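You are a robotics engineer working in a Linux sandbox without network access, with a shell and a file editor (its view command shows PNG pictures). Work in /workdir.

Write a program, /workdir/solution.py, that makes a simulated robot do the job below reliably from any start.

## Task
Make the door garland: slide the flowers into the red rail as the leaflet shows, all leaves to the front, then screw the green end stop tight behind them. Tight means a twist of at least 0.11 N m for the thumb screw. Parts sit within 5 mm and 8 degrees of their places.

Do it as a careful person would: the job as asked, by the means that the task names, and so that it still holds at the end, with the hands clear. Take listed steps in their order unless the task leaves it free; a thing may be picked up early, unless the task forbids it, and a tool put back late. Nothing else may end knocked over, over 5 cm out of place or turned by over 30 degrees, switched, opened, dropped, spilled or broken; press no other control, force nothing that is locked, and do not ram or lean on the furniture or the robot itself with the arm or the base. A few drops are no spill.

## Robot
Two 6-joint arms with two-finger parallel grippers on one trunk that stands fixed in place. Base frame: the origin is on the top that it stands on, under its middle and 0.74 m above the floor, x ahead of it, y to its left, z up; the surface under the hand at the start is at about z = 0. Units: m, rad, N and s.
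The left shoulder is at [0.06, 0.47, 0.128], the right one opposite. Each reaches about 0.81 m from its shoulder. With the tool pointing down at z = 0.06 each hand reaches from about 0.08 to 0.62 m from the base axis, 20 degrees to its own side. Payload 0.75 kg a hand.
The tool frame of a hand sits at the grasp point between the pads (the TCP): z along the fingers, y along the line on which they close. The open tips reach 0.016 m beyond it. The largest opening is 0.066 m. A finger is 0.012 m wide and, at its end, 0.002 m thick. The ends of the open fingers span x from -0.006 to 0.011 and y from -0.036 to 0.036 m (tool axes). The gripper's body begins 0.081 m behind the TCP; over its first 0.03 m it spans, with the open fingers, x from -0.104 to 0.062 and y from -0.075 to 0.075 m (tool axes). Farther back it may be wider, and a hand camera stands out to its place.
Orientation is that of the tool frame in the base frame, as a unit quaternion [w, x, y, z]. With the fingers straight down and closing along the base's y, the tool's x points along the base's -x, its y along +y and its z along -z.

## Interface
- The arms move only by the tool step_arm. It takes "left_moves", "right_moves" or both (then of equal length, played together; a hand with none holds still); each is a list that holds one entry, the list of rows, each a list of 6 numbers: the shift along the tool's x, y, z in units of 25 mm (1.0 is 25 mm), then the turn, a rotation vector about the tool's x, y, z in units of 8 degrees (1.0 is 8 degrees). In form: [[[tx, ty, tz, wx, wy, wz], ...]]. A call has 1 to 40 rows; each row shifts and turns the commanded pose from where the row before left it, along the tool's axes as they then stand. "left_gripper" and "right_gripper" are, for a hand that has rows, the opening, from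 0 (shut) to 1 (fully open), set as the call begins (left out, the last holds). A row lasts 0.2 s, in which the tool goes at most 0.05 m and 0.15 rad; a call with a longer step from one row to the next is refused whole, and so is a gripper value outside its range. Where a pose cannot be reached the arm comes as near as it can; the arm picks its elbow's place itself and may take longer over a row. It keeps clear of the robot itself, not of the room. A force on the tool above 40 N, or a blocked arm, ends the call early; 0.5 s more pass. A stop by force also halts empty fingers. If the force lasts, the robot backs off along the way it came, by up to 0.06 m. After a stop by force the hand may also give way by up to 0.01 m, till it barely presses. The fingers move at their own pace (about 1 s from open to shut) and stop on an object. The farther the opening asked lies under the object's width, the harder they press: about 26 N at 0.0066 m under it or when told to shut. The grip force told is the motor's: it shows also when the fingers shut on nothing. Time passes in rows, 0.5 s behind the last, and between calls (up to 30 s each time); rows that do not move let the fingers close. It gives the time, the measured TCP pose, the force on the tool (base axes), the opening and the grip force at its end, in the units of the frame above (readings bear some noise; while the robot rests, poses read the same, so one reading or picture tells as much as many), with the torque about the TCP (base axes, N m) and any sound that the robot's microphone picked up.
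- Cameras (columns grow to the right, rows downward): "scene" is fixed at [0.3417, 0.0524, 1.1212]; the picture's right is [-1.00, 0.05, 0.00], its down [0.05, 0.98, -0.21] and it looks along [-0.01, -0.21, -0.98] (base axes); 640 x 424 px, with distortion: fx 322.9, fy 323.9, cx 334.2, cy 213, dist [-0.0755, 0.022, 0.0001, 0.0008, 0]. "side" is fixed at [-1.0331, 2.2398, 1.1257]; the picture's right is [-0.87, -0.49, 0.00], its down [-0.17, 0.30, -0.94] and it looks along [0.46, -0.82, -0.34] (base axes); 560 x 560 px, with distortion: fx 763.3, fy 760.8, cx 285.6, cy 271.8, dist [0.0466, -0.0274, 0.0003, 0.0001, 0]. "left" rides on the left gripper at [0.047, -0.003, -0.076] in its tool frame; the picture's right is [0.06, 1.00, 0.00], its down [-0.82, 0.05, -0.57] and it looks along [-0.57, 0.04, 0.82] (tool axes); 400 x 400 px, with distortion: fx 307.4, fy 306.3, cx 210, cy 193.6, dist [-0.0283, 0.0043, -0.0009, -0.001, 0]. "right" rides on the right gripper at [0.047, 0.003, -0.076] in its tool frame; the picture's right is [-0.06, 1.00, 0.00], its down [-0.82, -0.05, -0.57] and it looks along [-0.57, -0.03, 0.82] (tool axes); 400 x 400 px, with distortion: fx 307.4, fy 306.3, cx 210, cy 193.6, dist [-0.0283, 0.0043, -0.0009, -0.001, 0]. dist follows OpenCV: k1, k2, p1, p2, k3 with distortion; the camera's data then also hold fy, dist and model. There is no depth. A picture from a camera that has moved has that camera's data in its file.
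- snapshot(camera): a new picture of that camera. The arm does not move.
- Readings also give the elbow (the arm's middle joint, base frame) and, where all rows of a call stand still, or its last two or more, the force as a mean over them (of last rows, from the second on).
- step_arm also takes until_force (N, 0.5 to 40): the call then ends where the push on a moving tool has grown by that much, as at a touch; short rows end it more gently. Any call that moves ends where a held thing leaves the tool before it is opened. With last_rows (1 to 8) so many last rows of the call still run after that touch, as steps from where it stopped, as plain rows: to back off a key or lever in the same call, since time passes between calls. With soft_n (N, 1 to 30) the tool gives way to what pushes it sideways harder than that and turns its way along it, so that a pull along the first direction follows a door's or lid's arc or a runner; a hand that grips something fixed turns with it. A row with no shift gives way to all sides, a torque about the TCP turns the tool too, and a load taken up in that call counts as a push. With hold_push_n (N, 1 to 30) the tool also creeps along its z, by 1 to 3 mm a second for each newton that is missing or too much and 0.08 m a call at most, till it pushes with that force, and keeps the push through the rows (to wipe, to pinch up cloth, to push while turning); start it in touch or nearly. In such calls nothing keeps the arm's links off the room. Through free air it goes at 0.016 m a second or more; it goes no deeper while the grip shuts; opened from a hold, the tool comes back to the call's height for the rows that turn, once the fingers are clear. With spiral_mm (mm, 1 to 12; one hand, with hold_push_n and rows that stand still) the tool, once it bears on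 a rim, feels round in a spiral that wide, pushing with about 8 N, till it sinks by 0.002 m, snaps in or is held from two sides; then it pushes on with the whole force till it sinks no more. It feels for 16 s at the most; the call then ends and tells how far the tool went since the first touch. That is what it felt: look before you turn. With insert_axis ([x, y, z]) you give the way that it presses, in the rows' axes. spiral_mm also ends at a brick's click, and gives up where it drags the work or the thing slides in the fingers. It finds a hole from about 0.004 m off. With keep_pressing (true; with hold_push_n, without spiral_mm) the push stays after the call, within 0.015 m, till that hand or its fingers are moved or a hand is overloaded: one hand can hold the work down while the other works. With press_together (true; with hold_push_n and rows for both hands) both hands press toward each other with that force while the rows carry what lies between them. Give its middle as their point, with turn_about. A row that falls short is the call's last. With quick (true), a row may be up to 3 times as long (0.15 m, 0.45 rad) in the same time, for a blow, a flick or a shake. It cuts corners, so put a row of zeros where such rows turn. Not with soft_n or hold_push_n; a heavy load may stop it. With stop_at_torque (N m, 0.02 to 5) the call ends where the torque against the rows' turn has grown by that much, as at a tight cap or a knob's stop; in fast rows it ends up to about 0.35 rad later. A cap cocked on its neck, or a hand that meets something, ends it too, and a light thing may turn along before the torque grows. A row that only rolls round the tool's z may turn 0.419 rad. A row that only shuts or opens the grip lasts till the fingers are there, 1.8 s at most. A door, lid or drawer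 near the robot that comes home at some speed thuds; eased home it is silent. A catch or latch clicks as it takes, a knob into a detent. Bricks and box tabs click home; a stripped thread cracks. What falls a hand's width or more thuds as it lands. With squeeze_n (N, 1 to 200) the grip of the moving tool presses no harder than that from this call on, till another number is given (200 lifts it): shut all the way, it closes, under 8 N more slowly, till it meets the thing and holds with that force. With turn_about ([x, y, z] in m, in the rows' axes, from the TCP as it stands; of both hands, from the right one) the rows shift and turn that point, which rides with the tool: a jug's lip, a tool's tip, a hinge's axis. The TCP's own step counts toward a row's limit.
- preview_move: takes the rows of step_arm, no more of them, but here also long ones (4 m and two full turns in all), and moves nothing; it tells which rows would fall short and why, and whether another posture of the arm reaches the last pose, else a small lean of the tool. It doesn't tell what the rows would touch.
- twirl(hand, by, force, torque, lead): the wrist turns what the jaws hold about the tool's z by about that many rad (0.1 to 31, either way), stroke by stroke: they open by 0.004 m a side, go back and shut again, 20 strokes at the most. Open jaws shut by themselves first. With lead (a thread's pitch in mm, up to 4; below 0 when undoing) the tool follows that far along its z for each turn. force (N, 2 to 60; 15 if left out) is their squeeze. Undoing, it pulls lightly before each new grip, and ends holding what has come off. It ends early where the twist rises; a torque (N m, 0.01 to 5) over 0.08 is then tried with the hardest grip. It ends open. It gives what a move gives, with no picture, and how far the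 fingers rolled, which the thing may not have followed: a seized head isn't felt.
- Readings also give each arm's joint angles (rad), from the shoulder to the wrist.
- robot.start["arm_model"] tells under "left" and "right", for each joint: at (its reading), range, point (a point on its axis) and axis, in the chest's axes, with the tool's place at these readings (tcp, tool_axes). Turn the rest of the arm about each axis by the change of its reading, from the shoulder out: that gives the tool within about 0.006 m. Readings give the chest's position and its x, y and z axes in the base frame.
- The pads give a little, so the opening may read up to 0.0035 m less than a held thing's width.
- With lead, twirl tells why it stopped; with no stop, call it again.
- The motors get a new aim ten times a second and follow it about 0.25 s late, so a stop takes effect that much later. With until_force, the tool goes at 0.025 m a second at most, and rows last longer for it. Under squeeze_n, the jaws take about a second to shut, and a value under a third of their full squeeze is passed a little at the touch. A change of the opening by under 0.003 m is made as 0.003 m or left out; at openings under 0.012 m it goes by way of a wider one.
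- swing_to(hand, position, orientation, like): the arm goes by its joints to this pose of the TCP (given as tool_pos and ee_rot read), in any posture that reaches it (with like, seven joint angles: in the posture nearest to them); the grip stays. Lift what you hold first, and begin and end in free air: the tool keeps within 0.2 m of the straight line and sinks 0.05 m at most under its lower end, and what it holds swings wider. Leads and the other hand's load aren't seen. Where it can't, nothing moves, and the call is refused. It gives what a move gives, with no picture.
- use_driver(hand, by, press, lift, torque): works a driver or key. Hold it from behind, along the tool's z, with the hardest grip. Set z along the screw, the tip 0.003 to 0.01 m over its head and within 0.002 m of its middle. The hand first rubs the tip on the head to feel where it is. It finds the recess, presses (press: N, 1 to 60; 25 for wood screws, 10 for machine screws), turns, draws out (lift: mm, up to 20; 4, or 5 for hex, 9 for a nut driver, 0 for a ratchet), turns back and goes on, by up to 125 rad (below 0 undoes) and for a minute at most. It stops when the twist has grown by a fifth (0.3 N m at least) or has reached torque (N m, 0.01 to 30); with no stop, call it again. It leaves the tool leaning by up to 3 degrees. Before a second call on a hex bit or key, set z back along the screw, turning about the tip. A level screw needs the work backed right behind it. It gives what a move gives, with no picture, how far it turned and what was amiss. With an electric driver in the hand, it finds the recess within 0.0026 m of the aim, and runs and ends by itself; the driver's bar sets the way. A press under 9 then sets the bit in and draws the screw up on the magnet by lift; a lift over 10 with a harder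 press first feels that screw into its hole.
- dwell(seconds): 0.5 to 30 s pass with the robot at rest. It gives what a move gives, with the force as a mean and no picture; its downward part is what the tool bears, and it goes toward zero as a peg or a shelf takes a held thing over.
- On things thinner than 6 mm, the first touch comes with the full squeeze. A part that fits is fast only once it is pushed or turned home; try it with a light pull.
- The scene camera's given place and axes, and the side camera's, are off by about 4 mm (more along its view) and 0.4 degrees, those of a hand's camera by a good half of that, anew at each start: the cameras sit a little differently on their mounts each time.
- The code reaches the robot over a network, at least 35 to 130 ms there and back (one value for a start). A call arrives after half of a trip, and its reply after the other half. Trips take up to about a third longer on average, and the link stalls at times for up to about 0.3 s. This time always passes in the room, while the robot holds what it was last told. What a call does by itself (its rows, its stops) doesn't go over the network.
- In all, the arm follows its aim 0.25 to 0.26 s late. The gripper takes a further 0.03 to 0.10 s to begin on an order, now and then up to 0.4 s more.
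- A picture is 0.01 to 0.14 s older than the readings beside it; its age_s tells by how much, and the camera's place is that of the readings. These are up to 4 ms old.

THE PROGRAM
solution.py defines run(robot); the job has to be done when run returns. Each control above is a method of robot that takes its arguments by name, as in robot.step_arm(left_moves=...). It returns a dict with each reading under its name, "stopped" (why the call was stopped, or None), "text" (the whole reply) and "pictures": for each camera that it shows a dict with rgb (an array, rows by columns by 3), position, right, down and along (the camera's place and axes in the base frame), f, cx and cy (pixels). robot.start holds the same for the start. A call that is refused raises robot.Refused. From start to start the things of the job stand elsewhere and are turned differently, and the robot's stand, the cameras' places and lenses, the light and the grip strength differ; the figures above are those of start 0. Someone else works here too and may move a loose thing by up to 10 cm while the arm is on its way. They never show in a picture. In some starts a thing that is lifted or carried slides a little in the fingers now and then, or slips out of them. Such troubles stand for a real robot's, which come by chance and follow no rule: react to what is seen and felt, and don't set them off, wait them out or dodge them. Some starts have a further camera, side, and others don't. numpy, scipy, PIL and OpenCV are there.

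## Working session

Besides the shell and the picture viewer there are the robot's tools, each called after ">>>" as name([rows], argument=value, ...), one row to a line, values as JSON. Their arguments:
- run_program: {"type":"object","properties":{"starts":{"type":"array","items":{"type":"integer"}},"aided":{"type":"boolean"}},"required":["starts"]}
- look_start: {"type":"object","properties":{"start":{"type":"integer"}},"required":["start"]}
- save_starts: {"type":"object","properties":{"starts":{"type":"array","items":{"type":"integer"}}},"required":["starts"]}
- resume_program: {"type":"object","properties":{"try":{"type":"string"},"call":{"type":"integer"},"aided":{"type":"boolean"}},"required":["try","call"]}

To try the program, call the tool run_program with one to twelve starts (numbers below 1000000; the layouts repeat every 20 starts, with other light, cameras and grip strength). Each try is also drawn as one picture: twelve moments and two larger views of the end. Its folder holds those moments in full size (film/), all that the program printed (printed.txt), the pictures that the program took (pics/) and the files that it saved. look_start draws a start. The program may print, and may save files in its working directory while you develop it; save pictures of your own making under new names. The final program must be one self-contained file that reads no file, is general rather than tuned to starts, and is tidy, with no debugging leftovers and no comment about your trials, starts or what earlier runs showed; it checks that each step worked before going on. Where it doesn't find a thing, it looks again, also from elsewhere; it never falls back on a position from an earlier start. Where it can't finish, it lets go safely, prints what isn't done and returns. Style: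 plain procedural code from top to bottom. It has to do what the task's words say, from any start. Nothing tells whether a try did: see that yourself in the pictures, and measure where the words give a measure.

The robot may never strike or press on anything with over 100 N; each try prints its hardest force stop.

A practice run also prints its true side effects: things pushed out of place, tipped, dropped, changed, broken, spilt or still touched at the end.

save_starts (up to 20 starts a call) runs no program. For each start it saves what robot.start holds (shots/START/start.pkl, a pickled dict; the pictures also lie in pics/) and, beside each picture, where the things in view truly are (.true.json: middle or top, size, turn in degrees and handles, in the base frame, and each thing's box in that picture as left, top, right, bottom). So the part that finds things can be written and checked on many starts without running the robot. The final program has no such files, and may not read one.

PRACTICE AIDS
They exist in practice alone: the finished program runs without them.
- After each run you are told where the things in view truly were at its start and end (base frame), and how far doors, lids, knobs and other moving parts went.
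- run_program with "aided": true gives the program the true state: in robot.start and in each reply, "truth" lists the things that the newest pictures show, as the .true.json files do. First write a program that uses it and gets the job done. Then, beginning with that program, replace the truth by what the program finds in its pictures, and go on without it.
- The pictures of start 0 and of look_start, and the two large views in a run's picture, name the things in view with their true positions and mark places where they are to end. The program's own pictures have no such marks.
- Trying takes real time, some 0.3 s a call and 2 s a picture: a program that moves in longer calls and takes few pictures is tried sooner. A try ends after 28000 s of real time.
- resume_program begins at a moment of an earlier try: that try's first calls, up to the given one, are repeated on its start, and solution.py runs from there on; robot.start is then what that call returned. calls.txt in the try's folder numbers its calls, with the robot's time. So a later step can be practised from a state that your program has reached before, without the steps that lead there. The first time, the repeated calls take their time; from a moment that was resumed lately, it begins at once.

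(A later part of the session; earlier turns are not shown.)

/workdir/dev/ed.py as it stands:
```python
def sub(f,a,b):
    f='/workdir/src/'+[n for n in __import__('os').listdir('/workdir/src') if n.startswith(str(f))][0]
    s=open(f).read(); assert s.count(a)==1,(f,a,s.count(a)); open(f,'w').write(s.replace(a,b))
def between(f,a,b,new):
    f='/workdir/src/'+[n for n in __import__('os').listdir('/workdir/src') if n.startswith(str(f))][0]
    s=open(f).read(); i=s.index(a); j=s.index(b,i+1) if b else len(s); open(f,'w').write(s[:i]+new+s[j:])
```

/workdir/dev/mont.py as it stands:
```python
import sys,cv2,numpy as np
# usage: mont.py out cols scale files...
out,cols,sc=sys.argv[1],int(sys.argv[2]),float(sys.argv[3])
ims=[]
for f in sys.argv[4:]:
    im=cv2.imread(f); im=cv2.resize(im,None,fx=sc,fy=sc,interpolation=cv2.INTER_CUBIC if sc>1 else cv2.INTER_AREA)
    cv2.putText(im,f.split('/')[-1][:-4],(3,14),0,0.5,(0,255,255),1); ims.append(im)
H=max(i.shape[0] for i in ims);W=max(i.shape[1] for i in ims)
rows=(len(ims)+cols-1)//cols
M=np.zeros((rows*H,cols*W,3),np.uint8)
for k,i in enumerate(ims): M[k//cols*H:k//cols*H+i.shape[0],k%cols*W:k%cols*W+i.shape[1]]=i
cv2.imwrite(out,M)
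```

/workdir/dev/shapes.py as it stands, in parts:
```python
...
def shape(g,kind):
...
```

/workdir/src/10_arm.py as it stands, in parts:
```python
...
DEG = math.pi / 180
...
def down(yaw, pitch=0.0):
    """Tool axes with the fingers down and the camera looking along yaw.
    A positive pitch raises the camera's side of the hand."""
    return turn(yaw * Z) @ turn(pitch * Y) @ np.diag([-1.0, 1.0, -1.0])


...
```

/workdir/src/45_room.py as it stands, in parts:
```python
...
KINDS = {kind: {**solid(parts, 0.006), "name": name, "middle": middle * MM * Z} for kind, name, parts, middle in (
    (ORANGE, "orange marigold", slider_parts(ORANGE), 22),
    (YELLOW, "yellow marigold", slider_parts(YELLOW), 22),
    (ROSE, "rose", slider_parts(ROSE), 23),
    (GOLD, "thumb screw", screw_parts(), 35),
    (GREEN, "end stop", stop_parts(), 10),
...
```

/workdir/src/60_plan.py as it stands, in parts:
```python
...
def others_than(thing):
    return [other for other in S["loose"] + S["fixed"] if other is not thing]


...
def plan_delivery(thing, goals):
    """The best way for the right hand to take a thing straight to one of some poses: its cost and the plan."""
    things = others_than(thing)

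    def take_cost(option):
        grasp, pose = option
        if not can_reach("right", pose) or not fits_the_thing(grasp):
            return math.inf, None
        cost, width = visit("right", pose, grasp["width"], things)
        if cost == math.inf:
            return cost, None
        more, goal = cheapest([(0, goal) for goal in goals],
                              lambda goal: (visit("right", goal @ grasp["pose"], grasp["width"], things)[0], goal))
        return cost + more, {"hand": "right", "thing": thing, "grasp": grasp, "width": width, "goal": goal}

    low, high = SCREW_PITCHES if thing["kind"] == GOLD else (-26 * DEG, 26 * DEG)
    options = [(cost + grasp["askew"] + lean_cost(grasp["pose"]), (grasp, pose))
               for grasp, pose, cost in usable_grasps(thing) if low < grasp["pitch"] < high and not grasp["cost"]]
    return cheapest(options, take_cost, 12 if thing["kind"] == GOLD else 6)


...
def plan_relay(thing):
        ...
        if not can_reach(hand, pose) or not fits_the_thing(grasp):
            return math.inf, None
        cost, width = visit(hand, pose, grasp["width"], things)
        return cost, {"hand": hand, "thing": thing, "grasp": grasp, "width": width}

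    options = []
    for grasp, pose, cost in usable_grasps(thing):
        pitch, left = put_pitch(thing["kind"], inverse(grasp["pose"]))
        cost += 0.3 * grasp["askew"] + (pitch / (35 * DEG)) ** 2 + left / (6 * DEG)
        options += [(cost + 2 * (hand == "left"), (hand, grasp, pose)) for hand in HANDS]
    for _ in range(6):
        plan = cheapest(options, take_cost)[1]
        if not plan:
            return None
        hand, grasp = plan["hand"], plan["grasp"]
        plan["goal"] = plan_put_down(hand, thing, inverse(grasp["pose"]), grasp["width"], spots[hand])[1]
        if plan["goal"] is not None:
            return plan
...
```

View /workdir/v/m.png

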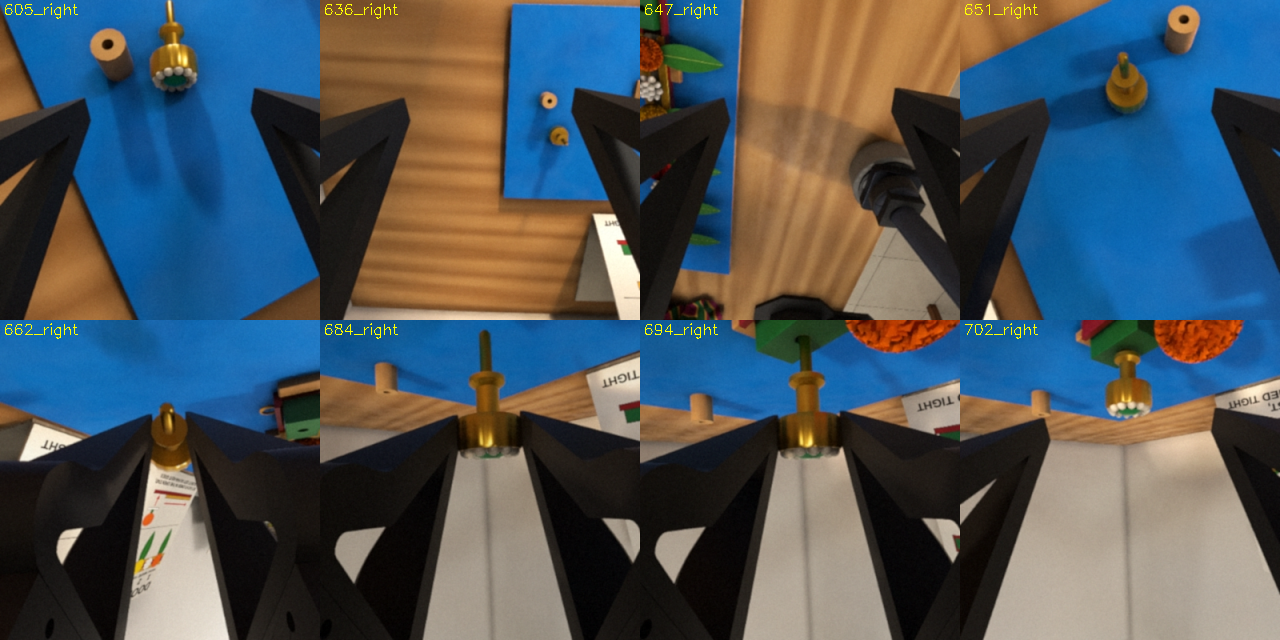

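>>> run_program(starts=[65,66,67,68,69,70,71,72,31418,77702,250019,900003], aided=false)

```text
start 65: the program ran to its end; ended at 1324 s after 776 calls; force stops 0; side effects: none; picture: runs/020_start65/film.png
truly, at the start (base frame, m): marigold slider middle [0.498, -0.286, 0.018], turned -91.0 degrees; jasmine slider middle [0.376, 0.298, 0.028], turned 112.0 degrees; marigold slider middle [0.422, 0.042, 0.029], turned -90.0 degrees; jasmine slider middle [0.442, -0.385, 0.016], turned 7.0 degrees; rose slider middle [0.422, 0.182, 0.029], turned -90.0 degrees; jasmine slider middle [0.45, -0.189, 0.028], turned 48.0 degrees; marigold slider middle [0.347, -0.402, 0.016], turned -35.0 degrees; jasmine slider middle [0.248, -0.03, 0.028], turned -145.0 degrees; marigold slider middle [0.422, -0.098, 0.029], turned -90.0 degrees; end stop middle [0.245, -0.267, 0.02], turned 20.0 degrees; thumb screw middle [0.325, -0.276, 0.025], turned 68.0 degrees; garland rail middle [0.324, 0.012, 0.019], turned -90.0 degrees; door garland board middle [0.353, -0.028, 0.017], turned -90.0 degrees; door garland leaflet middle [0.616, -0.032, 0.133], turned -89.0 degrees
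truly, at the end (base frame, m): marigold slider middle [0.285, -0.119, 0.035], turned -89.0 degrees; jasmine slider middle [0.318, -0.08, 0.034], turned 90.0 degrees; marigold slider middle [0.286, -0.043, 0.035], turned -90.0 degrees; jasmine slider middle [0.317, 0.145, 0.034], turned -90.0 degrees; rose slider middle [0.285, 0.032, 0.035], turned -90.0 degrees; jasmine slider middle [0.318, -0.005, 0.034], turned -90.0 degrees; marigold slider middle [0.285, 0.107, 0.035], turned -90.0 degrees; jasmine slider middle [0.318, 0.07, 0.034], turned -90.0 degrees; marigold slider middle [0.285, 0.183, 0.035], turned -90.0 degrees; end stop middle [0.318, -0.161, 0.025], turned -90.0 degrees; thumb screw middle [0.318, -0.161, 0.039], turned -95.0 degrees; silk kerchief middle [0.363, 0.459, 0.026], its own corners [[0.255, 0.44, 0.064], [0.275, 0.555, 0.0], [0.503, 0.421, 0.001], [0.413, 0.335, 0.036]], 27% lying open; red tape gun middle [0.362, 0.663, 0.029], turned 2.0 degrees; garland rail middle [0.324, 0.013, 0.019], turned -90.0 degrees; door garland board middle [0.353, -0.028, 0.017], turned -90.0 degrees
Looking again, since a thing is no longer where it was
The garland is made and its screw is tight.

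start 66: the program ran to its end; ended at 1287 s after 703 calls; force stops 0; side effects: none; picture: runs/020_start66/film.png
truly, at the start (base frame, m): marigold slider middle [0.35, -0.395, 0.017], turned -114.0 degrees; jasmine slider middle [0.426, 0.297, 0.028], turned 86.0 degrees; marigold slider middle [0.42, 0.096, 0.029], turned 116.0 degrees; jasmine slider middle [0.416, -0.304, 0.028], turned 28.0 degrees; rose slider middle [0.434, 0.191, 0.029], turned -56.0 degrees; jasmine slider middle [0.342, -0.247, 0.028], turned 170.0 degrees; marigold slider middle [0.208, -0.166, 0.019], turned 19.0 degrees; jasmine slider middle [0.547, 0.261, 0.016], turned -23.0 degrees; marigold slider middle [0.428, -0.212, 0.029], turned 1.0 degrees; end stop middle [0.248, -0.317, 0.02], turned 157.0 degrees; thumb screw middle [0.339, -0.33, 0.025], turned -9.0 degrees; garland rail middle [0.324, 0.012, 0.019], turned -90.0 degrees; door garland board middle [0.353, -0.028, 0.017], turned -90.0 degrees; door garland leaflet middle [0.619, -0.046, 0.133], turned -91.0 degrees
truly, at the end (base frame, m): marigold slider middle [0.285, 0.182, 0.035], turned -90.0 degrees; jasmine slider middle [0.318, -0.006, 0.034], turned -89.0 degrees; marigold slider middle [0.285, -0.044, 0.035], turned -89.0 degrees; jasmine slider middle [0.318, 0.069, 0.034], turned -90.0 degrees; rose slider middle [0.285, 0.031, 0.035], turned -90.0 degrees; jasmine slider middle [0.318, 0.144, 0.034], turned -90.0 degrees; marigold slider middle [0.286, 0.107, 0.035], turned -90.0 degrees; jasmine slider middle [0.318, -0.081, 0.034], turned -89.0 degrees; marigold slider middle [0.285, -0.119, 0.035], turned -89.0 degrees; end stop middle [0.318, -0.162, 0.025], turned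 90.0 degrees; thumb screw middle [0.318, -0.162, 0.039], turned 58.0 degrees; silk kerchief middle [0.362, 0.459, 0.026], its own corners [[0.254, 0.44, 0.064], [0.275, 0.555, 0.0], [0.502, 0.421, 0.001], [0.413, 0.335, 0.036]], 27% lying open; garland rail middle [0.324, 0.012, 0.019], turned -90.0 degrees; door garland board middle [0.353, -0.027, 0.017], turned -90.0 degrees
Looking again, since a thing is no longer where it was
The garland is made and its screw is tight.

start 67: the program ran to its end; ended at 1290 s after 753 calls; force stops 0; side effects: none; picture: runs/020_start67/film.png
truly, at the start (base frame, m): marigold slider middle [0.398, -0.125, 0.029], turned -166.0 degrees; jasmine slider middle [0.455, 0.252, 0.028], turned -90.0 degrees; marigold slider middle [0.422, 0.042, 0.029], turned -90.0 degrees; jasmine slider middle [0.421, -0.349, 0.028], turned -80.0 degrees; rose slider middle [0.539, 0.254, 0.017], turned 63.0 degrees; jasmine slider middle [0.406, 0.263, 0.028], turned 69.0 degrees; marigold slider middle [0.256, -0.359, 0.029], turned 87.0 degrees; jasmine slider middle [0.455, 0.112, 0.028], turned -90.0 degrees; marigold slider middle [0.209, -0.126, 0.023], turned 168.0 degrees; end stop middle [0.263, -0.298, 0.02], turned -82.0 degrees; thumb screw middle [0.333, -0.308, 0.04], turned 90.0 degrees; garland rail middle [0.324, 0.012, 0.019], turned -90.0 degrees; door garland board middle [0.353, -0.028, 0.017], turned -90.0 degrees; door garland leaflet middle [0.606, -0.028, 0.133], turned -88.0 degrees; silk kerchief middle [0.362, 0.459, 0.026], its own corners [[0.254, 0.44, 0.064], [0.275, 0.555, 0.0], [0.502, 0.421, 0.001], [0.413, 0.335, 0.036]], 27% lying open
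truly, at the end (base frame, m): marigold slider middle [0.285, 0.18, 0.035], turned -90.0 degrees; jasmine slider middle [0.317, -0.083, 0.034], turned -91.0 degrees; marigold slider middle [0.284, -0.046, 0.035], turned -90.0 degrees; jasmine slider middle [0.317, 0.142, 0.034], turned -90.0 degrees; rose slider middle [0.284, 0.03, 0.035], turned -90.0 degrees; jasmine slider middle [0.317, -0.008, 0.034], turned -90.0 degrees; marigold slider middle [0.284, 0.105, 0.035], turned -90.0 degrees; jasmine slider middle [0.317, 0.067, 0.034], turned 90.0 degrees; marigold slider middle [0.285, -0.12, 0.035], turned -92.0 degrees; end stop middle [0.317, -0.162, 0.025], turned -90.0 degrees; thumb screw middle [0.317, -0.162, 0.039], turned 72.0 degrees; silk kerchief middle [0.362, 0.459, 0.026], its own corners [[0.254, 0.44, 0.064], [0.275, 0.555, 0.0], [0.502, 0.421, 0.001], [0.413, 0.335, 0.036]], 27% lying open; red tape gun middle [0.361, 0.663, 0.029], turned 2.0 degrees; garland rail middle [0.324, 0.012, 0.019], turned -90.0 degrees; door garland board middle [0.353, -0.028, 0.017], turned -90.0 degrees
The garland is made and its screw is tight.

start 68: the program ran to its end; ended at 1289 s after 778 calls; force stops 0; side effects: none; picture: runs/020_start68/film.png
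truly, at the start (base frame, m): marigold slider middle [0.185, -0.198, 0.017], turned 178.0 degrees; jasmine slider middle [0.432, 0.265, 0.028], turned -32.0 degrees; marigold slider middle [0.422, 0.042, 0.029], turned -90.0 degrees; jasmine slider middle [0.255, -0.203, 0.028], turned -1.0 degrees; rose slider middle [0.422, 0.182, 0.029], turned -90.0 degrees; jasmine slider middle [0.235, -0.103, 0.028], turned -178.0 degrees; marigold slider middle [0.391, -0.307, 0.029], turned 165.0 degrees; jasmine slider middle [0.545, 0.273, 0.016], turned 151.0 degrees; marigold slider middle [0.445, -0.155, 0.029], turned 168.0 degrees; end stop middle [0.263, -0.298, 0.02], turned -82.0 degrees; thumb screw middle [0.333, -0.308, 0.04], turned 90.0 degrees; garland rail middle [0.324, 0.012, 0.019], turned -90.0 degrees; door garland board middle [0.353, -0.028, 0.017], turned -90.0 degrees; door garland leaflet middle [0.623, 0.0, 0.133], turned -90.0 degrees
truly, at the end (base frame, m): marigold slider middle [0.285, 0.183, 0.035], turned -90.0 degrees; jasmine slider middle [0.318, -0.005, 0.034], turned -90.0 degrees; marigold slider middle [0.285, -0.043, 0.035], turned -90.0 degrees; jasmine slider middle [0.318, 0.146, 0.034], turned 90.0 degrees; rose slider middle [0.285, 0.033, 0.035], turned -90.0 degrees; jasmine slider middle [0.318, 0.07, 0.034], turned -90.0 degrees; marigold slider middle [0.286, 0.108, 0.035], turned -90.0 degrees; jasmine slider middle [0.318, -0.081, 0.034], turned -89.0 degrees; marigold slider middle [0.286, -0.12, 0.035], turned -88.0 degrees; end stop middle [0.319, -0.161, 0.025], turned 90.0 degrees; thumb screw middle [0.318, -0.161, 0.039], turned 71.0 degrees; silk kerchief middle [0.362, 0.459, 0.026], its own corners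 [[0.254, 0.44, 0.064], [0.275, 0.555, 0.0], [0.502, 0.421, 0.001], [0.413, 0.335, 0.036]], 27% lying open; garland rail middle [0.325, 0.013, 0.019], turned -90.0 degrees; red tape gun middle [0.361, 0.663, 0.029], turned 2.0 degrees; door garland board middle [0.353, -0.027, 0.017], turned -90.0 degrees
The garland is made and its screw is tight.

start 69: the program ran to its end; ended at 1212 s after 729 calls; force stops 0; side effects: none; picture: runs/020_start69/film.png
truly, at the start (base frame, m): marigold slider middle [0.432, -0.167, 0.029], turned 86.0 degrees; jasmine slider middle [0.421, 0.124, 0.028], turned 127.0 degrees; marigold slider middle [0.253, 0.034, 0.029], turned 169.0 degrees; jasmine slider middle [0.262, -0.135, 0.028], turned -23.0 degrees; rose slider middle [0.51, 0.247, 0.018], turned -71.0 degrees; jasmine slider middle [0.395, 0.036, 0.028], turned 150.0 degrees; marigold slider middle [0.37, -0.354, 0.019], turned -167.0 degrees; jasmine slider middle [0.362, 0.269, 0.028], turned -55.0 degrees; marigold slider middle [0.395, -0.055, 0.029], turned 174.0 degrees; end stop middle [0.243, -0.287, 0.02], turned -51.0 degrees; thumb screw middle [0.333, -0.27, 0.025], turned 7.0 degrees; garland rail middle [0.324, 0.012, 0.019], turned -90.0 degrees; door garland board middle [0.353, -0.028, 0.017], turned -90.0 degrees; door garland leaflet middle [0.608, -0.031, 0.133], turned -90.0 degrees; silk kerchief middle [0.363, 0.459, 0.026], its own corners [[0.255, 0.44, 0.064], [0.275, 0.555, 0.0], [0.503, 0.421, 0.001], [0.413, 0.335, 0.036]], 27% lying open
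truly, at the end (base frame, m): marigold slider middle [0.286, 0.183, 0.035], turned -90.0 degrees; jasmine slider middle [0.317, -0.005, 0.034], turned 90.0 degrees; marigold slider middle [0.285, -0.043, 0.035], turned -90.0 degrees; jasmine slider middle [0.318, 0.145, 0.034], turned -90.0 degrees; rose slider middle [0.285, 0.032, 0.035], turned -90.0 degrees; jasmine slider middle [0.318, 0.07, 0.034], turned 90.0 degrees; marigold slider middle [0.285, 0.108, 0.035], turned -90.0 degrees; jasmine slider middle [0.318, -0.08, 0.034], turned -90.0 degrees; marigold slider middle [0.285, -0.118, 0.035], turned -91.0 degrees; end stop middle [0.318, -0.162, 0.025], turned -89.0 degrees; thumb screw middle [0.318, -0.161, 0.039], turned 143.0 degrees; silk kerchief middle [0.363, 0.459, 0.026], its own corners [[0.255, 0.44, 0.064], [0.275, 0.555, 0.0], [0.503, 0.421, 0.001], [0.413, 0.335, 0.036]], 27% lying open; garland rail middle [0.324, 0.013, 0.019], turned -90.0 degrees; red tape gun middle [0.362, 0.663, 0.029], turned 2.0 degrees
The garland is made and its screw is tight.

start 70: the program ran to its end; ended at 1197 s after 692 calls; force stops 0; side effects: none; picture: runs/020_start70/film.png
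truly, at the start (base frame, m): marigold slider middle [0.199, -0.205, 0.017], turned -8.0 degrees; jasmine slider middle [0.462, 0.259, 0.028], turned -99.0 degrees; marigold slider middle [0.422, 0.042, 0.029], turned -90.0 degrees; jasmine slider middle [0.461, -0.38, 0.016], turned -149.0 degrees; rose slider middle [0.435, 0.163, 0.029], turned -167.0 degrees; jasmine slider middle [0.431, -0.13, 0.028], turned -120.0 degrees; marigold slider middle [0.326, -0.431, 0.017], turned 28.0 degrees; jasmine slider middle [0.523, 0.259, 0.016], turned 97.0 degrees; marigold slider middle [0.245, -0.06, 0.029], turned -35.0 degrees; end stop middle [0.285, -0.286, 0.02], turned -55.0 degrees; thumb screw middle [0.333, -0.308, 0.04], turned 90.0 degrees; garland rail middle [0.324, 0.012, 0.019], turned -90.0 degrees; door garland board middle [0.353, -0.028, 0.017], turned -90.0 degrees; door garland leaflet middle [0.629, 0.001, 0.133], turned -91.0 degrees
truly, at the end (base frame, m): marigold slider middle [0.286, -0.121, 0.035], turned -88.0 degrees; jasmine slider middle [0.318, -0.006, 0.034], turned 91.0 degrees; marigold slider middle [0.285, -0.044, 0.035], turned -89.0 degrees; jasmine slider middle [0.317, 0.145, 0.034], turned 90.0 degrees; rose slider middle [0.285, 0.031, 0.035], turned -89.0 degrees; jasmine slider middle [0.318, 0.069, 0.034], turned 91.0 degrees; marigold slider middle [0.284, 0.107, 0.035], turned -90.0 degrees; jasmine slider middle [0.318, -0.081, 0.034], turned 91.0 degrees; marigold slider middle [0.284, 0.182, 0.035], turned -89.0 degrees; end stop middle [0.318, -0.161, 0.025], turned -90.0 degrees; thumb screw middle [0.319, -0.162, 0.039], turned 82.0 degrees; silk kerchief middle [0.363, 0.459, 0.026], its own corners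 [[0.255, 0.44, 0.064], [0.275, 0.555, 0.0], [0.503, 0.421, 0.001], [0.413, 0.335, 0.036]], 27% lying open; garland rail middle [0.324, 0.013, 0.019], turned -90.0 degrees
Looking again, since a thing is no longer where it was
The garland is made and its screw is tight.

start 71: the program ran to its end; ended at 1277 s after 704 calls; force stops 0; side effects: none; picture: runs/020_start71/film.png
truly, at the start (base frame, m): marigold slider middle [0.53, -0.383, 0.017], turned -16.0 degrees; jasmine slider middle [0.424, 0.254, 0.028], turned -17.0 degrees; marigold slider middle [0.535, 0.257, 0.017], turned 118.0 degrees; jasmine slider middle [0.226, -0.127, 0.028], turned 38.0 degrees; rose slider middle [0.422, 0.182, 0.029], turned -90.0 degrees; jasmine slider middle [0.407, 0.034, 0.028], turned -15.0 degrees; marigold slider middle [0.181, -0.287, 0.017], turned -18.0 degrees; jasmine slider middle [0.378, 0.124, 0.028], turned -76.0 degrees; marigold slider middle [0.422, -0.098, 0.029], turned -90.0 degrees; end stop middle [0.245, -0.282, 0.02], turned 85.0 degrees; thumb screw middle [0.351, -0.29, 0.025], turned -79.0 degrees; garland rail middle [0.324, 0.012, 0.019], turned -90.0 degrees; door garland board middle [0.353, -0.028, 0.017], turned -90.0 degrees; door garland leaflet middle [0.62, -0.05, 0.133], turned -90.0 degrees; silk kerchief middle [0.363, 0.459, 0.026], its own corners [[0.255, 0.44, 0.064], [0.275, 0.555, 0.0], [0.503, 0.421, 0.001], [0.413, 0.335, 0.036]], 27% lying open
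truly, at the end (base frame, m): marigold slider middle [0.285, -0.116, 0.035], turned -90.0 degrees; jasmine slider middle [0.317, -0.078, 0.034], turned -90.0 degrees; marigold slider middle [0.285, -0.041, 0.035], turned -90.0 degrees; jasmine slider middle [0.318, 0.147, 0.034], turned -90.0 degrees; rose slider middle [0.285, 0.035, 0.035], turned -90.0 degrees; jasmine slider middle [0.318, 0.072, 0.034], turned 90.0 degrees; marigold slider middle [0.286, 0.11, 0.035], turned -90.0 degrees; jasmine slider middle [0.318, -0.003, 0.034], turned 90.0 degrees; marigold slider middle [0.286, 0.185, 0.035], turned -90.0 degrees; end stop middle [0.318, -0.159, 0.025], turned -90.0 degrees; thumb screw middle [0.317, -0.159, 0.039], turned 122.0 degrees; silk kerchief middle [0.363, 0.459, 0.026], its own corners [[0.255, 0.44, 0.064], [0.275, 0.555, 0.0], [0.503, 0.421, 0.001], [0.413, 0.335, 0.036]], 27% lying open; red tape gun middle [0.362, 0.663, 0.029], turned 2.0 degrees; garland rail middle [0.325, 0.015, 0.019], turned -90.0 degrees; door garland board middle [0.353, -0.025, 0.017], turned -90.0 degrees
The garland is made and its screw is tight.

start 72: the program ran to its end; ended at 1266 s after 683 calls; force stops 0; side effects: none; picture: runs/020_start72/film.png
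truly, at the start (base frame, m): marigold slider middle [0.231, -0.057, 0.029], turned -72.0 degrees; jasmine slider middle [0.367, 0.264, 0.028], turned 143.0 degrees; marigold slider middle [0.422, 0.042, 0.029], turned -90.0 degrees; jasmine slider middle [0.176, -0.292, 0.016], turned 178.0 degrees; rose slider middle [0.418, 0.163, 0.029], turned 75.0 degrees; jasmine slider middle [0.442, -0.013, 0.028], turned 123.0 degrees; marigold slider middle [0.475, -0.419, 0.017], turned 35.0 degrees; jasmine slider middle [0.547, 0.273, 0.016], turned 8.0 degrees; marigold slider middle [0.431, -0.114, 0.029], turned 87.0 degrees; end stop middle [0.263, -0.298, 0.02], turned -82.0 degrees; thumb screw middle [0.322, -0.328, 0.025], turned -19.0 degrees; garland rail middle [0.324, 0.012, 0.019], turned -90.0 degrees; door garland board middle [0.353, -0.028, 0.017], turned -90.0 degrees; door garland leaflet middle [0.627, -0.053, 0.133], turned -90.0 degrees; silk kerchief middle [0.363, 0.459, 0.026], its own corners [[0.255, 0.44, 0.064], [0.275, 0.555, 0.0], [0.503, 0.421, 0.001], [0.413, 0.335, 0.036]], 27% lying open
truly, at the end (base frame, m): marigold slider middle [0.286, 0.183, 0.035], turned -90.0 degrees; jasmine slider middle [0.318, -0.004, 0.034], turned 90.0 degrees; marigold slider middle [0.286, -0.042, 0.035], turned -90.0 degrees; jasmine slider middle [0.319, 0.146, 0.034], turned 90.0 degrees; rose slider middle [0.286, 0.033, 0.035], turned -90.0 degrees; jasmine slider middle [0.319, 0.071, 0.034], turned 90.0 degrees; marigold slider middle [0.287, 0.108, 0.035], turned -90.0 degrees; jasmine slider middle [0.319, -0.08, 0.034], turned -90.0 degrees; marigold slider middle [0.286, -0.117, 0.035], turned -91.0 degrees; end stop middle [0.319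, -0.16, 0.025], turned -90.0 degrees; thumb screw middle [0.319, -0.161, 0.039], turned 114.0 degrees; silk kerchief middle [0.363, 0.459, 0.026], its own corners [[0.255, 0.44, 0.064], [0.275, 0.555, 0.0], [0.503, 0.421, 0.001], [0.413, 0.335, 0.036]], 27% lying open; red tape gun middle [0.362, 0.663, 0.029], turned 2.0 degrees; garland rail middle [0.325, 0.014, 0.019], turned -90.0 degrees; door garland board middle [0.354, -0.027, 0.017], turned -90.0 degrees
The garland is made and its screw is tight.

start 31418: the program ran to its end; ended at 1278 s after 733 calls; force stops 0; side effects: none; picture: runs/020_start31418/film.png
truly, at the start (base frame, m): marigold slider middle [0.188, -0.18, 0.02], turned -103.0 degrees; jasmine slider middle [0.391, 0.319, 0.014], turned 178.0 degrees; marigold slider middle [0.43, 0.011, 0.029], turned -102.0 degrees; jasmine slider middle [0.529, -0.308, 0.016], turned 33.0 degrees; rose slider middle [0.428, 0.135, 0.029], turned 17.0 degrees; jasmine slider middle [0.376, -0.438, 0.016], turned -55.0 degrees; marigold slider middle [0.422, -0.238, 0.029], turned -90.0 degrees; jasmine slider middle [0.507, 0.23, 0.014], turned 83.0 degrees; marigold slider middle [0.422, -0.098, 0.029], turned -90.0 degrees; end stop middle [0.248, -0.28, 0.02], turned 155.0 degrees; thumb screw middle [0.322, -0.259, 0.025], turned -95.0 degrees; garland rail middle [0.324, 0.012, 0.019], turned -90.0 degrees; door garland board middle [0.353, -0.028, 0.017], turned -90.0 degrees; door garland leaflet middle [0.615, -0.019, 0.133], turned -94.0 degrees; silk kerchief middle [0.362, 0.459, 0.026], its own corners [[0.254, 0.44, 0.064], [0.275, 0.555, 0.0], [0.502, 0.421, 0.001], [0.413, 0.335, 0.036]], 27% lying open
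truly, at the end (base frame, m): marigold slider middle [0.285, 0.182, 0.035], turned -90.0 degrees; jasmine slider middle [0.318, -0.082, 0.034], turned -90.0 degrees; marigold slider middle [0.285, -0.044, 0.035], turned -90.0 degrees; jasmine slider middle [0.318, 0.144, 0.034], turned -90.0 degrees; rose slider middle [0.285, 0.031, 0.035], turned -90.0 degrees; jasmine slider middle [0.318, 0.069, 0.034], turned -90.0 degrees; marigold slider middle [0.285, 0.107, 0.035], turned -90.0 degrees; jasmine slider middle [0.318, -0.006, 0.034], turned -90.0 degrees; marigold slider middle [0.285, -0.119, 0.035], turned -90.0 degrees; end stop middle [0.318, -0.162, 0.025], turned 91.0 degrees; thumb screw middle [0.318, -0.162, 0.039], turned 117.0 degrees; silk kerchief middle [0.361, 0.459, 0.025], its own corners [[0.254, 0.44, 0.063], [0.275, 0.555, 0.0], [0.503, 0.421, 0.001], [0.4, 0.333, 0.03]], 28% lying open; red tape gun middle [0.361, 0.663, 0.029], turned 2.0 degrees; garland rail middle [0.325, 0.012, 0.019], turned -90.0 degrees; door garland board middle [0.353, -0.028, 0.017], turned -90.0 degrees
The garland is made and its screw is tight.

start 77702: the program ran to its end; ended at 1431 s after 762 calls; force stops 0; side effects: none; picture: runs/020_start77702/film.png
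truly, at the start (base frame, m): marigold slider middle [0.414, -0.278, 0.029], turned 129.0 degrees; jasmine slider middle [0.428, 0.286, 0.028], turned 37.0 degrees; marigold slider middle [0.436, 0.002, 0.029], turned 25.0 degrees; jasmine slider middle [0.271, -0.382, 0.014], turned 139.0 degrees; rose slider middle [0.575, 0.252, 0.017], turned 104.0 degrees; jasmine slider middle [0.39, 0.118, 0.028], turned 173.0 degrees; marigold slider middle [0.252, -0.133, 0.029], turned -165.0 degrees; jasmine slider middle [0.365, 0.242, 0.028], turned -9.0 degrees; marigold slider middle [0.414, -0.163, 0.029], turned 35.0 degrees; end stop middle [0.263, -0.298, 0.02], turned -82.0 degrees; thumb screw middle [0.318, -0.28, 0.025], turned 164.0 degrees; garland rail middle [0.324, 0.012, 0.019], turned -90.0 degrees; door garland board middle [0.353, -0.028, 0.017], turned -90.0 degrees; door garland leaflet middle [0.611, -0.053, 0.133], turned -90.0 degrees; silk kerchief middle [0.362, 0.459, 0.026], its own corners [[0.254, 0.44, 0.064], [0.275, 0.555, 0.0], [0.502, 0.421, 0.001], [0.413, 0.335, 0.036]], 27% lying open
truly, at the end (base frame, m): marigold slider middle [0.285, 0.183, 0.035], turned -90.0 degrees; jasmine slider middle [0.317, -0.006, 0.034], turned -90.0 degrees; marigold slider middle [0.285, -0.043, 0.035], turned -90.0 degrees; jasmine slider middle [0.317, -0.081, 0.034], turned 90.0 degrees; rose slider middle [0.285, 0.032, 0.035], turned -90.0 degrees; jasmine slider middle [0.318, 0.145, 0.034], turned -90.0 degrees; marigold slider middle [0.285, 0.107, 0.035], turned -90.0 degrees; jasmine slider middle [0.318, 0.07, 0.034], turned 90.0 degrees; marigold slider middle [0.284, -0.119, 0.035], turned -91.0 degrees; end stop middle [0.317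, -0.162, 0.025], turned 90.0 degrees; thumb screw middle [0.317, -0.162, 0.039], turned 159.0 degrees; silk kerchief middle [0.362, 0.459, 0.026], its own corners [[0.254, 0.44, 0.064], [0.275, 0.555, 0.0], [0.502, 0.421, 0.001], [0.413, 0.335, 0.036]], 27% lying open; red tape gun middle [0.361, 0.663, 0.029], turned 2.0 degrees; door garland board middle [0.353, -0.028, 0.017], turned -90.0 degrees; garland rail middle [0.324, 0.012, 0.019], turned -90.0 degrees
Looking again, since a thing is no longer where it was
The garland is made and its screw is tight.

start 250019: the program ran to its end; ended at 1884 s after 1024 calls; force stops 0; side effects: none; picture: runs/020_start250019/film.png
truly, at the start (base frame, m): marigold slider middle [0.52, -0.326, 0.017], turned 6.0 degrees; jasmine slider middle [0.524, 0.229, 0.016], turned -37.0 degrees; marigold slider middle [0.395, 0.03, 0.029], turned 171.0 degrees; jasmine slider middle [0.409, -0.178, 0.028], turned 139.0 degrees; rose slider middle [0.378, 0.278, 0.029], turned -83.0 degrees; jasmine slider middle [0.376, -0.257, 0.028], turned 92.0 degrees; marigold slider middle [0.174, -0.125, 0.01], turned -16.0 degrees; jasmine slider middle [0.502, 0.291, 0.016], turned 131.0 degrees; marigold slider middle [0.425, -0.061, 0.029], turned -93.0 degrees; end stop middle [0.263, -0.298, 0.02], turned -82.0 degrees; thumb screw middle [0.333, -0.308, 0.04], turned 90.0 degrees; garland rail middle [0.324, 0.012, 0.019], turned -90.0 degrees; door garland board middle [0.353, -0.028, 0.017], turned -90.0 degrees; door garland leaflet middle [0.609, -0.022, 0.133], turned -89.0 degrees; silk kerchief middle [0.362, 0.459, 0.026], its own corners [[0.254, 0.44, 0.064], [0.275, 0.555, 0.0], [0.502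, 0.421, 0.001], [0.413, 0.335, 0.036]], 27% lying open
truly, at the end (base frame, m): marigold slider middle [0.286, -0.119, 0.035], turned -90.0 degrees; jasmine slider middle [0.319, -0.006, 0.034], turned -90.0 degrees; marigold slider middle [0.286, 0.107, 0.035], turned -90.0 degrees; jasmine slider middle [0.319, 0.069, 0.034], turned 90.0 degrees; rose slider middle [0.286, 0.031, 0.035], turned -90.0 degrees; jasmine slider middle [0.319, 0.145, 0.034], turned 90.0 degrees; marigold slider middle [0.286, -0.044, 0.035], turned -89.0 degrees; jasmine slider middle [0.319, -0.081, 0.034], turned -90.0 degrees; marigold slider middle [0.286, 0.182, 0.035], turned -90.0 degrees; end stop middle [0.318, -0.162, 0.025], turned 90.0 degrees; thumb screw middle [0.318, -0.162, 0.039], turned -137.0 degrees; silk kerchief middle [0.362, 0.459, 0.026], its own corners [[0.254, 0.44, 0.064], [0.275, 0.555, 0.0], [0.502, 0.421, 0.001], [0.413, 0.335, 0.036]], 27% lying open; red tape gun middle [0.361, 0.663, 0.029], turned 2.0 degrees; garland rail middle [0.325, 0.012, 0.019], turned -90.0 degrees; door garland board middle [0.353, -0.028, 0.017], turned -90.0 degrees
Looking again, since the yellow marigold is not where it was
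Looking again, since the yellow marigold is not to be seen in the fingers
Looking again, since the yellow marigold is not to be seen in the fingers
Looking again, since the yellow marigold is not where it was
Looking again, since the end stop is out of its place
Looking again, since a thing is no longer where it was
The garland is made and its screw is tight.

start 900003: the program ran to its end; ended at 1256 s after 713 calls; force stops 0; side effects: none; picture: runs/020_start900003/film.png
truly, at the start (base frame, m): marigold slider middle [0.195, -0.328, 0.017], turned 172.0 degrees; jasmine slider middle [0.348, 0.245, 0.028], turned -114.0 degrees; marigold slider middle [0.539, -0.3, 0.017], turned 45.0 degrees; jasmine slider middle [0.198, -0.189, 0.014], turned 54.0 degrees; rose slider middle [0.422, 0.182, 0.029], turned -90.0 degrees; jasmine slider middle [0.435, 0.264, 0.028], turned 45.0 degrees; marigold slider middle [0.375, -0.417, 0.017], turned -68.0 degrees; jasmine slider middle [0.396, 0.109, 0.028], turned -132.0 degrees; marigold slider middle [0.418, -0.083, 0.029], turned -74.0 degrees; end stop middle [0.263, -0.298, 0.02], turned -82.0 degrees; thumb screw middle [0.309, -0.313, 0.024], turned 176.0 degrees; silk kerchief middle [0.363, 0.459, 0.026], its own corners [[0.255, 0.44, 0.064], [0.275, 0.555, 0.0], [0.503, 0.421, 0.001], [0.413, 0.335, 0.036]], 27% lying open; red tape gun middle [0.362, 0.663, 0.029], turned 2.0 degrees
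truly, at the end (base frame, m): marigold slider middle [0.285, 0.184, 0.035], turned -90.0 degrees; jasmine slider middle [0.318, 0.071, 0.034], turned 90.0 degrees; marigold slider middle [0.286, -0.042, 0.035], turned -90.0 degrees; jasmine slider middle [0.319, -0.079, 0.034], turned 90.0 degrees; rose slider middle [0.286, 0.033, 0.035], turned -90.0 degrees; jasmine slider middle [0.319, -0.004, 0.034], turned -90.0 degrees; marigold slider middle [0.285, 0.108, 0.035], turned -90.0 degrees; jasmine slider middle [0.318, 0.146, 0.034], turned -90.0 degrees; marigold slider middle [0.286, -0.117, 0.035], turned -90.0 degrees; end stop middle [0.32, -0.16, 0.025], turned -90.0 degrees; thumb screw middle [0.32, -0.161, 0.039], turned 73.0 degrees; silk kerchief middle [0.363, 0.459, 0.026], its own corners [[0.255, 0.44, 0.064], [0.275, 0.555, 0.0], [0.503, 0.421, 0.001], [0.413, 0.335, 0.036]], 27% lying open; garland rail middle [0.325, 0.014, 0.019], turned -90.0 degrees; red tape gun middle [0.362, 0.663, 0.029], turned 2.0 degrees; door garland board middle [0.354, -0.026, 0.017], turned -90.0 degrees
The garland is made and its screw is tight.
```

```bash
cd /workdir; ls runs/020_start250019/pics | grep png | sort -n | tr '\n' ' ' | sed 's/.png//g; s/_right/r/g; s/_left/l/g; s/_scene/s/g'
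```

```text
000l 000r 000s 000_side 003s 004s 006l 009l 011l 014l 016l 020r 022r 025r 027r 029r 032r 035r 037r 040r 051r 053r 062r 063s 074r 084r 085s 087r 095r 097r 107r 108s 121r 133r 134s 136r 151r 154r 165r 166s 176r 185r 186s 188r 199r 202r 213r 214s 224r 234r 235s 238l 253l 264l 265s 268r 280r 282r 288r 289s 298r 310r 311s 314l 329l 336l 337s 341r 355r 360r 370r 371s 380r 391r 392s 394r 408r 417r 419r 421r 423r 424s 427l 429l 431l 433l 435l 438r 440r 443r 445r 447r 449r 451r 453r 455r 457r 459r 462r 463s 465r 474r 482r 485r 487r 489r 490s 493l 495l 497l 499l 501l 504r 506r 509r 511r 513r 515r 517r 519r 521r 523r 525r 527r 528s 530r 545r 559r 561r 563r 565r 568s 571l 573l 575l 577l 579l 582r 584r 586r 588r 590r 592r 595r 597r 599r 601r 603r 605r 608s 611l 613l 615l 617l 619l 622r 624r 626r 628r 630r 632r 634r 637r 639r 647r 655r 656s 659r 666r 668r 678r 679s 687r 696r 697s 700l 714l 723l 724s 727r 738r 742r 750r 751s 762r 774r 775s 777r 788r 790r 799r 800s 809r 810s 812r 824r 826r 836r 837s 838s 840r 848r 853r 854r 862r 864r 866r 868r 871s 874l 876l 878l 880l 882l 885r 887r 889r 891r 893r 895r 897r 899r 900s 902r 905s 908l 910l 912l 914l 916l 919r 921r 923r 925r 927r 929r 931r 933r 935r 950r 954r 955r 959r 971r 972s 
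```

```bash
cd /workdir && P=runs/020_start250019/pics; python dev/mont.py v/m.png 7 0.55 $(for n in 394 408 417 419 455 462 465 474 482 485 521 527 530 545 559 561 599 603 639 647 812 826 836 840 848 853 854 862 864 866 899 902 935 950 954; do echo $P/${n}_right.png; done)
```

```text
(no output)
```

View /workdir/v/m.png

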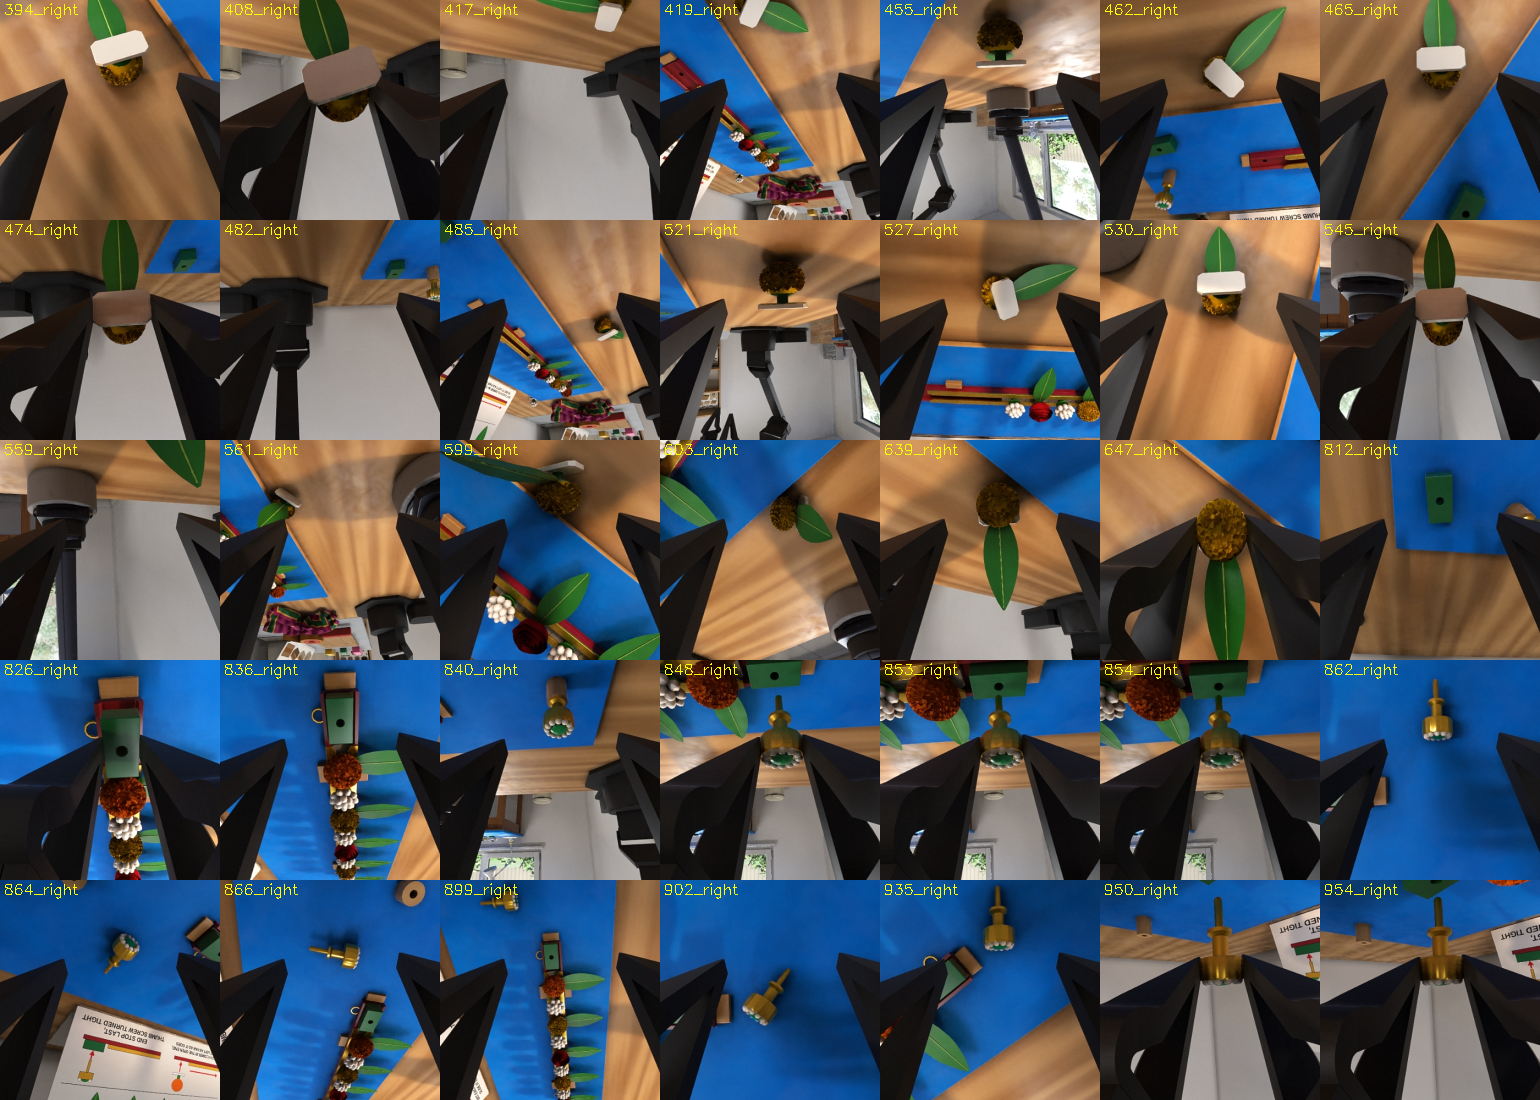

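```bash
cd /workdir && cat dev/p6.py | head -50 && python - <<'E'
exec(open('dev/ed.py').read())
sub('60','''        cost += 0.3 * grasp["askew"] + (pitch / (35 * DEG)) ** 2 + left / (6 * DEG)
''','''        heights = (shape["wire"] - shape["middle"]) @ grasp["pose"][:3, :3] @ down(0, pitch)[2]
        fall = max(0.0, -heights.min() - 0.025)  # a flower let go on the tip of its leaf would tumble
        cost += 0.3 * grasp["askew"] + (pitch / (35 * DEG)) ** 2 + left / (6 * DEG) + 200 * fall
''')
sub('60','''    things = others_than(thing)
    spots = {hand: free_spots''','''    things, shape = others_than(thing), KINDS[thing["kind"]]
    spots = {hand: free_spots''')
E
diff bak/019/60_plan.py src/60_plan.py
```

```text
# planner stress: one thing is displaced by 3..10 cm just as the hand goes for it
exec(open('/workdir/dev/geo.py').read())
import time,copy
def LOG(*a,**k): pass
W=pickle.load(open('/workdir/dev/worlds.pkl','rb')); rng=np.random.default_rng(int(sys.argv[1]))
def watch_board(): return None
def check_places(v): pass
moments=[]
def take(plan): moments.append((copy.deepcopy((S['loose'],S['fixed'])),[t is plan['thing'] for t in S['loose']].index(True))); return True
def seat(plan): plan['thing']['pose']=plan['goal']
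def relay(thing):
    plan=plan_relay(thing)
    if not plan: raise Setback(f"no relay {thing['kind']} at {np.round(thing['pose'][:3,3],3)} yaw {heading(thing['pose'][:3,0])/DEG:.0f} tilt {tilt_of(thing['pose'])/DEG:.0f}")
    take(plan); g=plan['goal']
    if tilt_of(g)<30*DEG: g=set_down(thing['kind'],frame(g[:3,3],turn(shortest_turn(g[:3,2],Z))@g[:3,:3]))
    thing['pose']=g
def one(kind):
    for k in range(8):
        t=next_step(kind)
        if t:
            if kind in ORDER: t['pose']=S['rail']@frame([0,next_place(),RAIL_FLOOR])
            S['loose']=[o for o in S['loose'] if o is not t]; S['fixed'].append(t); return k
    raise Setback('endless')
def rests(kind):
    pts=np.vstack([p['points'] for p in KINDS[kind]['parts']]); H=ConvexHull(pts); com=KINDS[kind]['middle']*(.7 if kind!=GOLD else 1); out=[]
    for eq in H.equations:
        n=eq[:3]; p=com-(com@n+eq[3])*n
        if (H.equations[:,:3]@p+H.equations[:,3]).max()<1e-5 and all(n@o<.95 for o in out): out.append(n)
    return out
RESTS={k:rests(k) for k in KINDS}
N=bad=0; fails=[]
for st in W:
    S.update(copy.deepcopy(W[st])); S.update(rail=S['board'],stale=False,tried=[]); moments.clear()
    for k in STEPS: one(k)
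    M=list(moments)
    for trial in range(int(sys.argv[2])):
        (loose,fixed),i=copy.deepcopy(M[rng.integers(len(M))]); S.update(loose=loose,fixed=fixed); t=loose[i]; K=KINDS[t['kind']]
        for _ in range(30):
            n=RESTS[t['kind']][rng.integers(len(RESTS[t['kind']]))]; ax=turn(rng.uniform(0,6.3)*Z)@(turn(shortest_turn(n,-Z)) if n[2]<.999 else turn(math.pi*X)); u=rng.uniform(); p=set_down(t['kind'],frame(u*t['pose'][:3,3]+(1-u)*S['board'][:3,3]+rng.normal(size=3)*.02,ax)); foot=apply(p,K['parts'][0]['points']); g0=ground(apply(t['pose'],K['middle'])[None])[0]
            if (apply(p,K['wire'])[:,2]-ground(apply(p,K['wire']))).min()>-.001 and room_from_things(K,p,others_than(t))>.004 and gap_between(K,p,TENT,S['leaflet'])>.004 and gap_between(K,p,MAST,np.eye(4))>.004 and height_over(apply(p,K['wire']))>-.002 and min(distance_to(PLINTH['parts'],apply(p,K['wire'])-plinth_of(h)[:3,3]) for h in HANDS)>.004: break
        else: continue
        t['pose']=p; N+=1; keep=copy.deepcopy((S['loose'],S['fixed']))
        try: one(STEPS[len(S['fixed'])])
        except Setback as e: bad+=1; print(st,e,'from',t['kind'],np.round(p[:3,3],3),round(tilt_of(p)/DEG),'leaflet gap %.0f'%(gap_between(K,p,TENT,S['leaflet'])*1e3),flush=True); fails.append((st,keep,i))
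print(bad,'of',N); pickle.dump(fails,open(f'/tmp/fails{sys.argv[1]}.pkl','wb'))
192c192
<     things = others_than(thing)
---
>     things, shape = others_than(thing), KINDS[thing["kind"]]
205c205,207
<         cost += 0.3 * grasp["askew"] + (pitch / (35 * DEG)) ** 2 + left / (6 * DEG)
---
>         heights = (shape["wire"] - shape["middle"]) @ grasp["pose"][:3, :3] @ down(0, pitch)[2]
>         fall = max(0.0, -heights.min() - 0.025)  # a flower let go on the tip of its leaf would tumble
>         cost += 0.3 * grasp["askew"] + (pitch / (35 * DEG)) ** 2 + left / (6 * DEG) + 200 * fall
```

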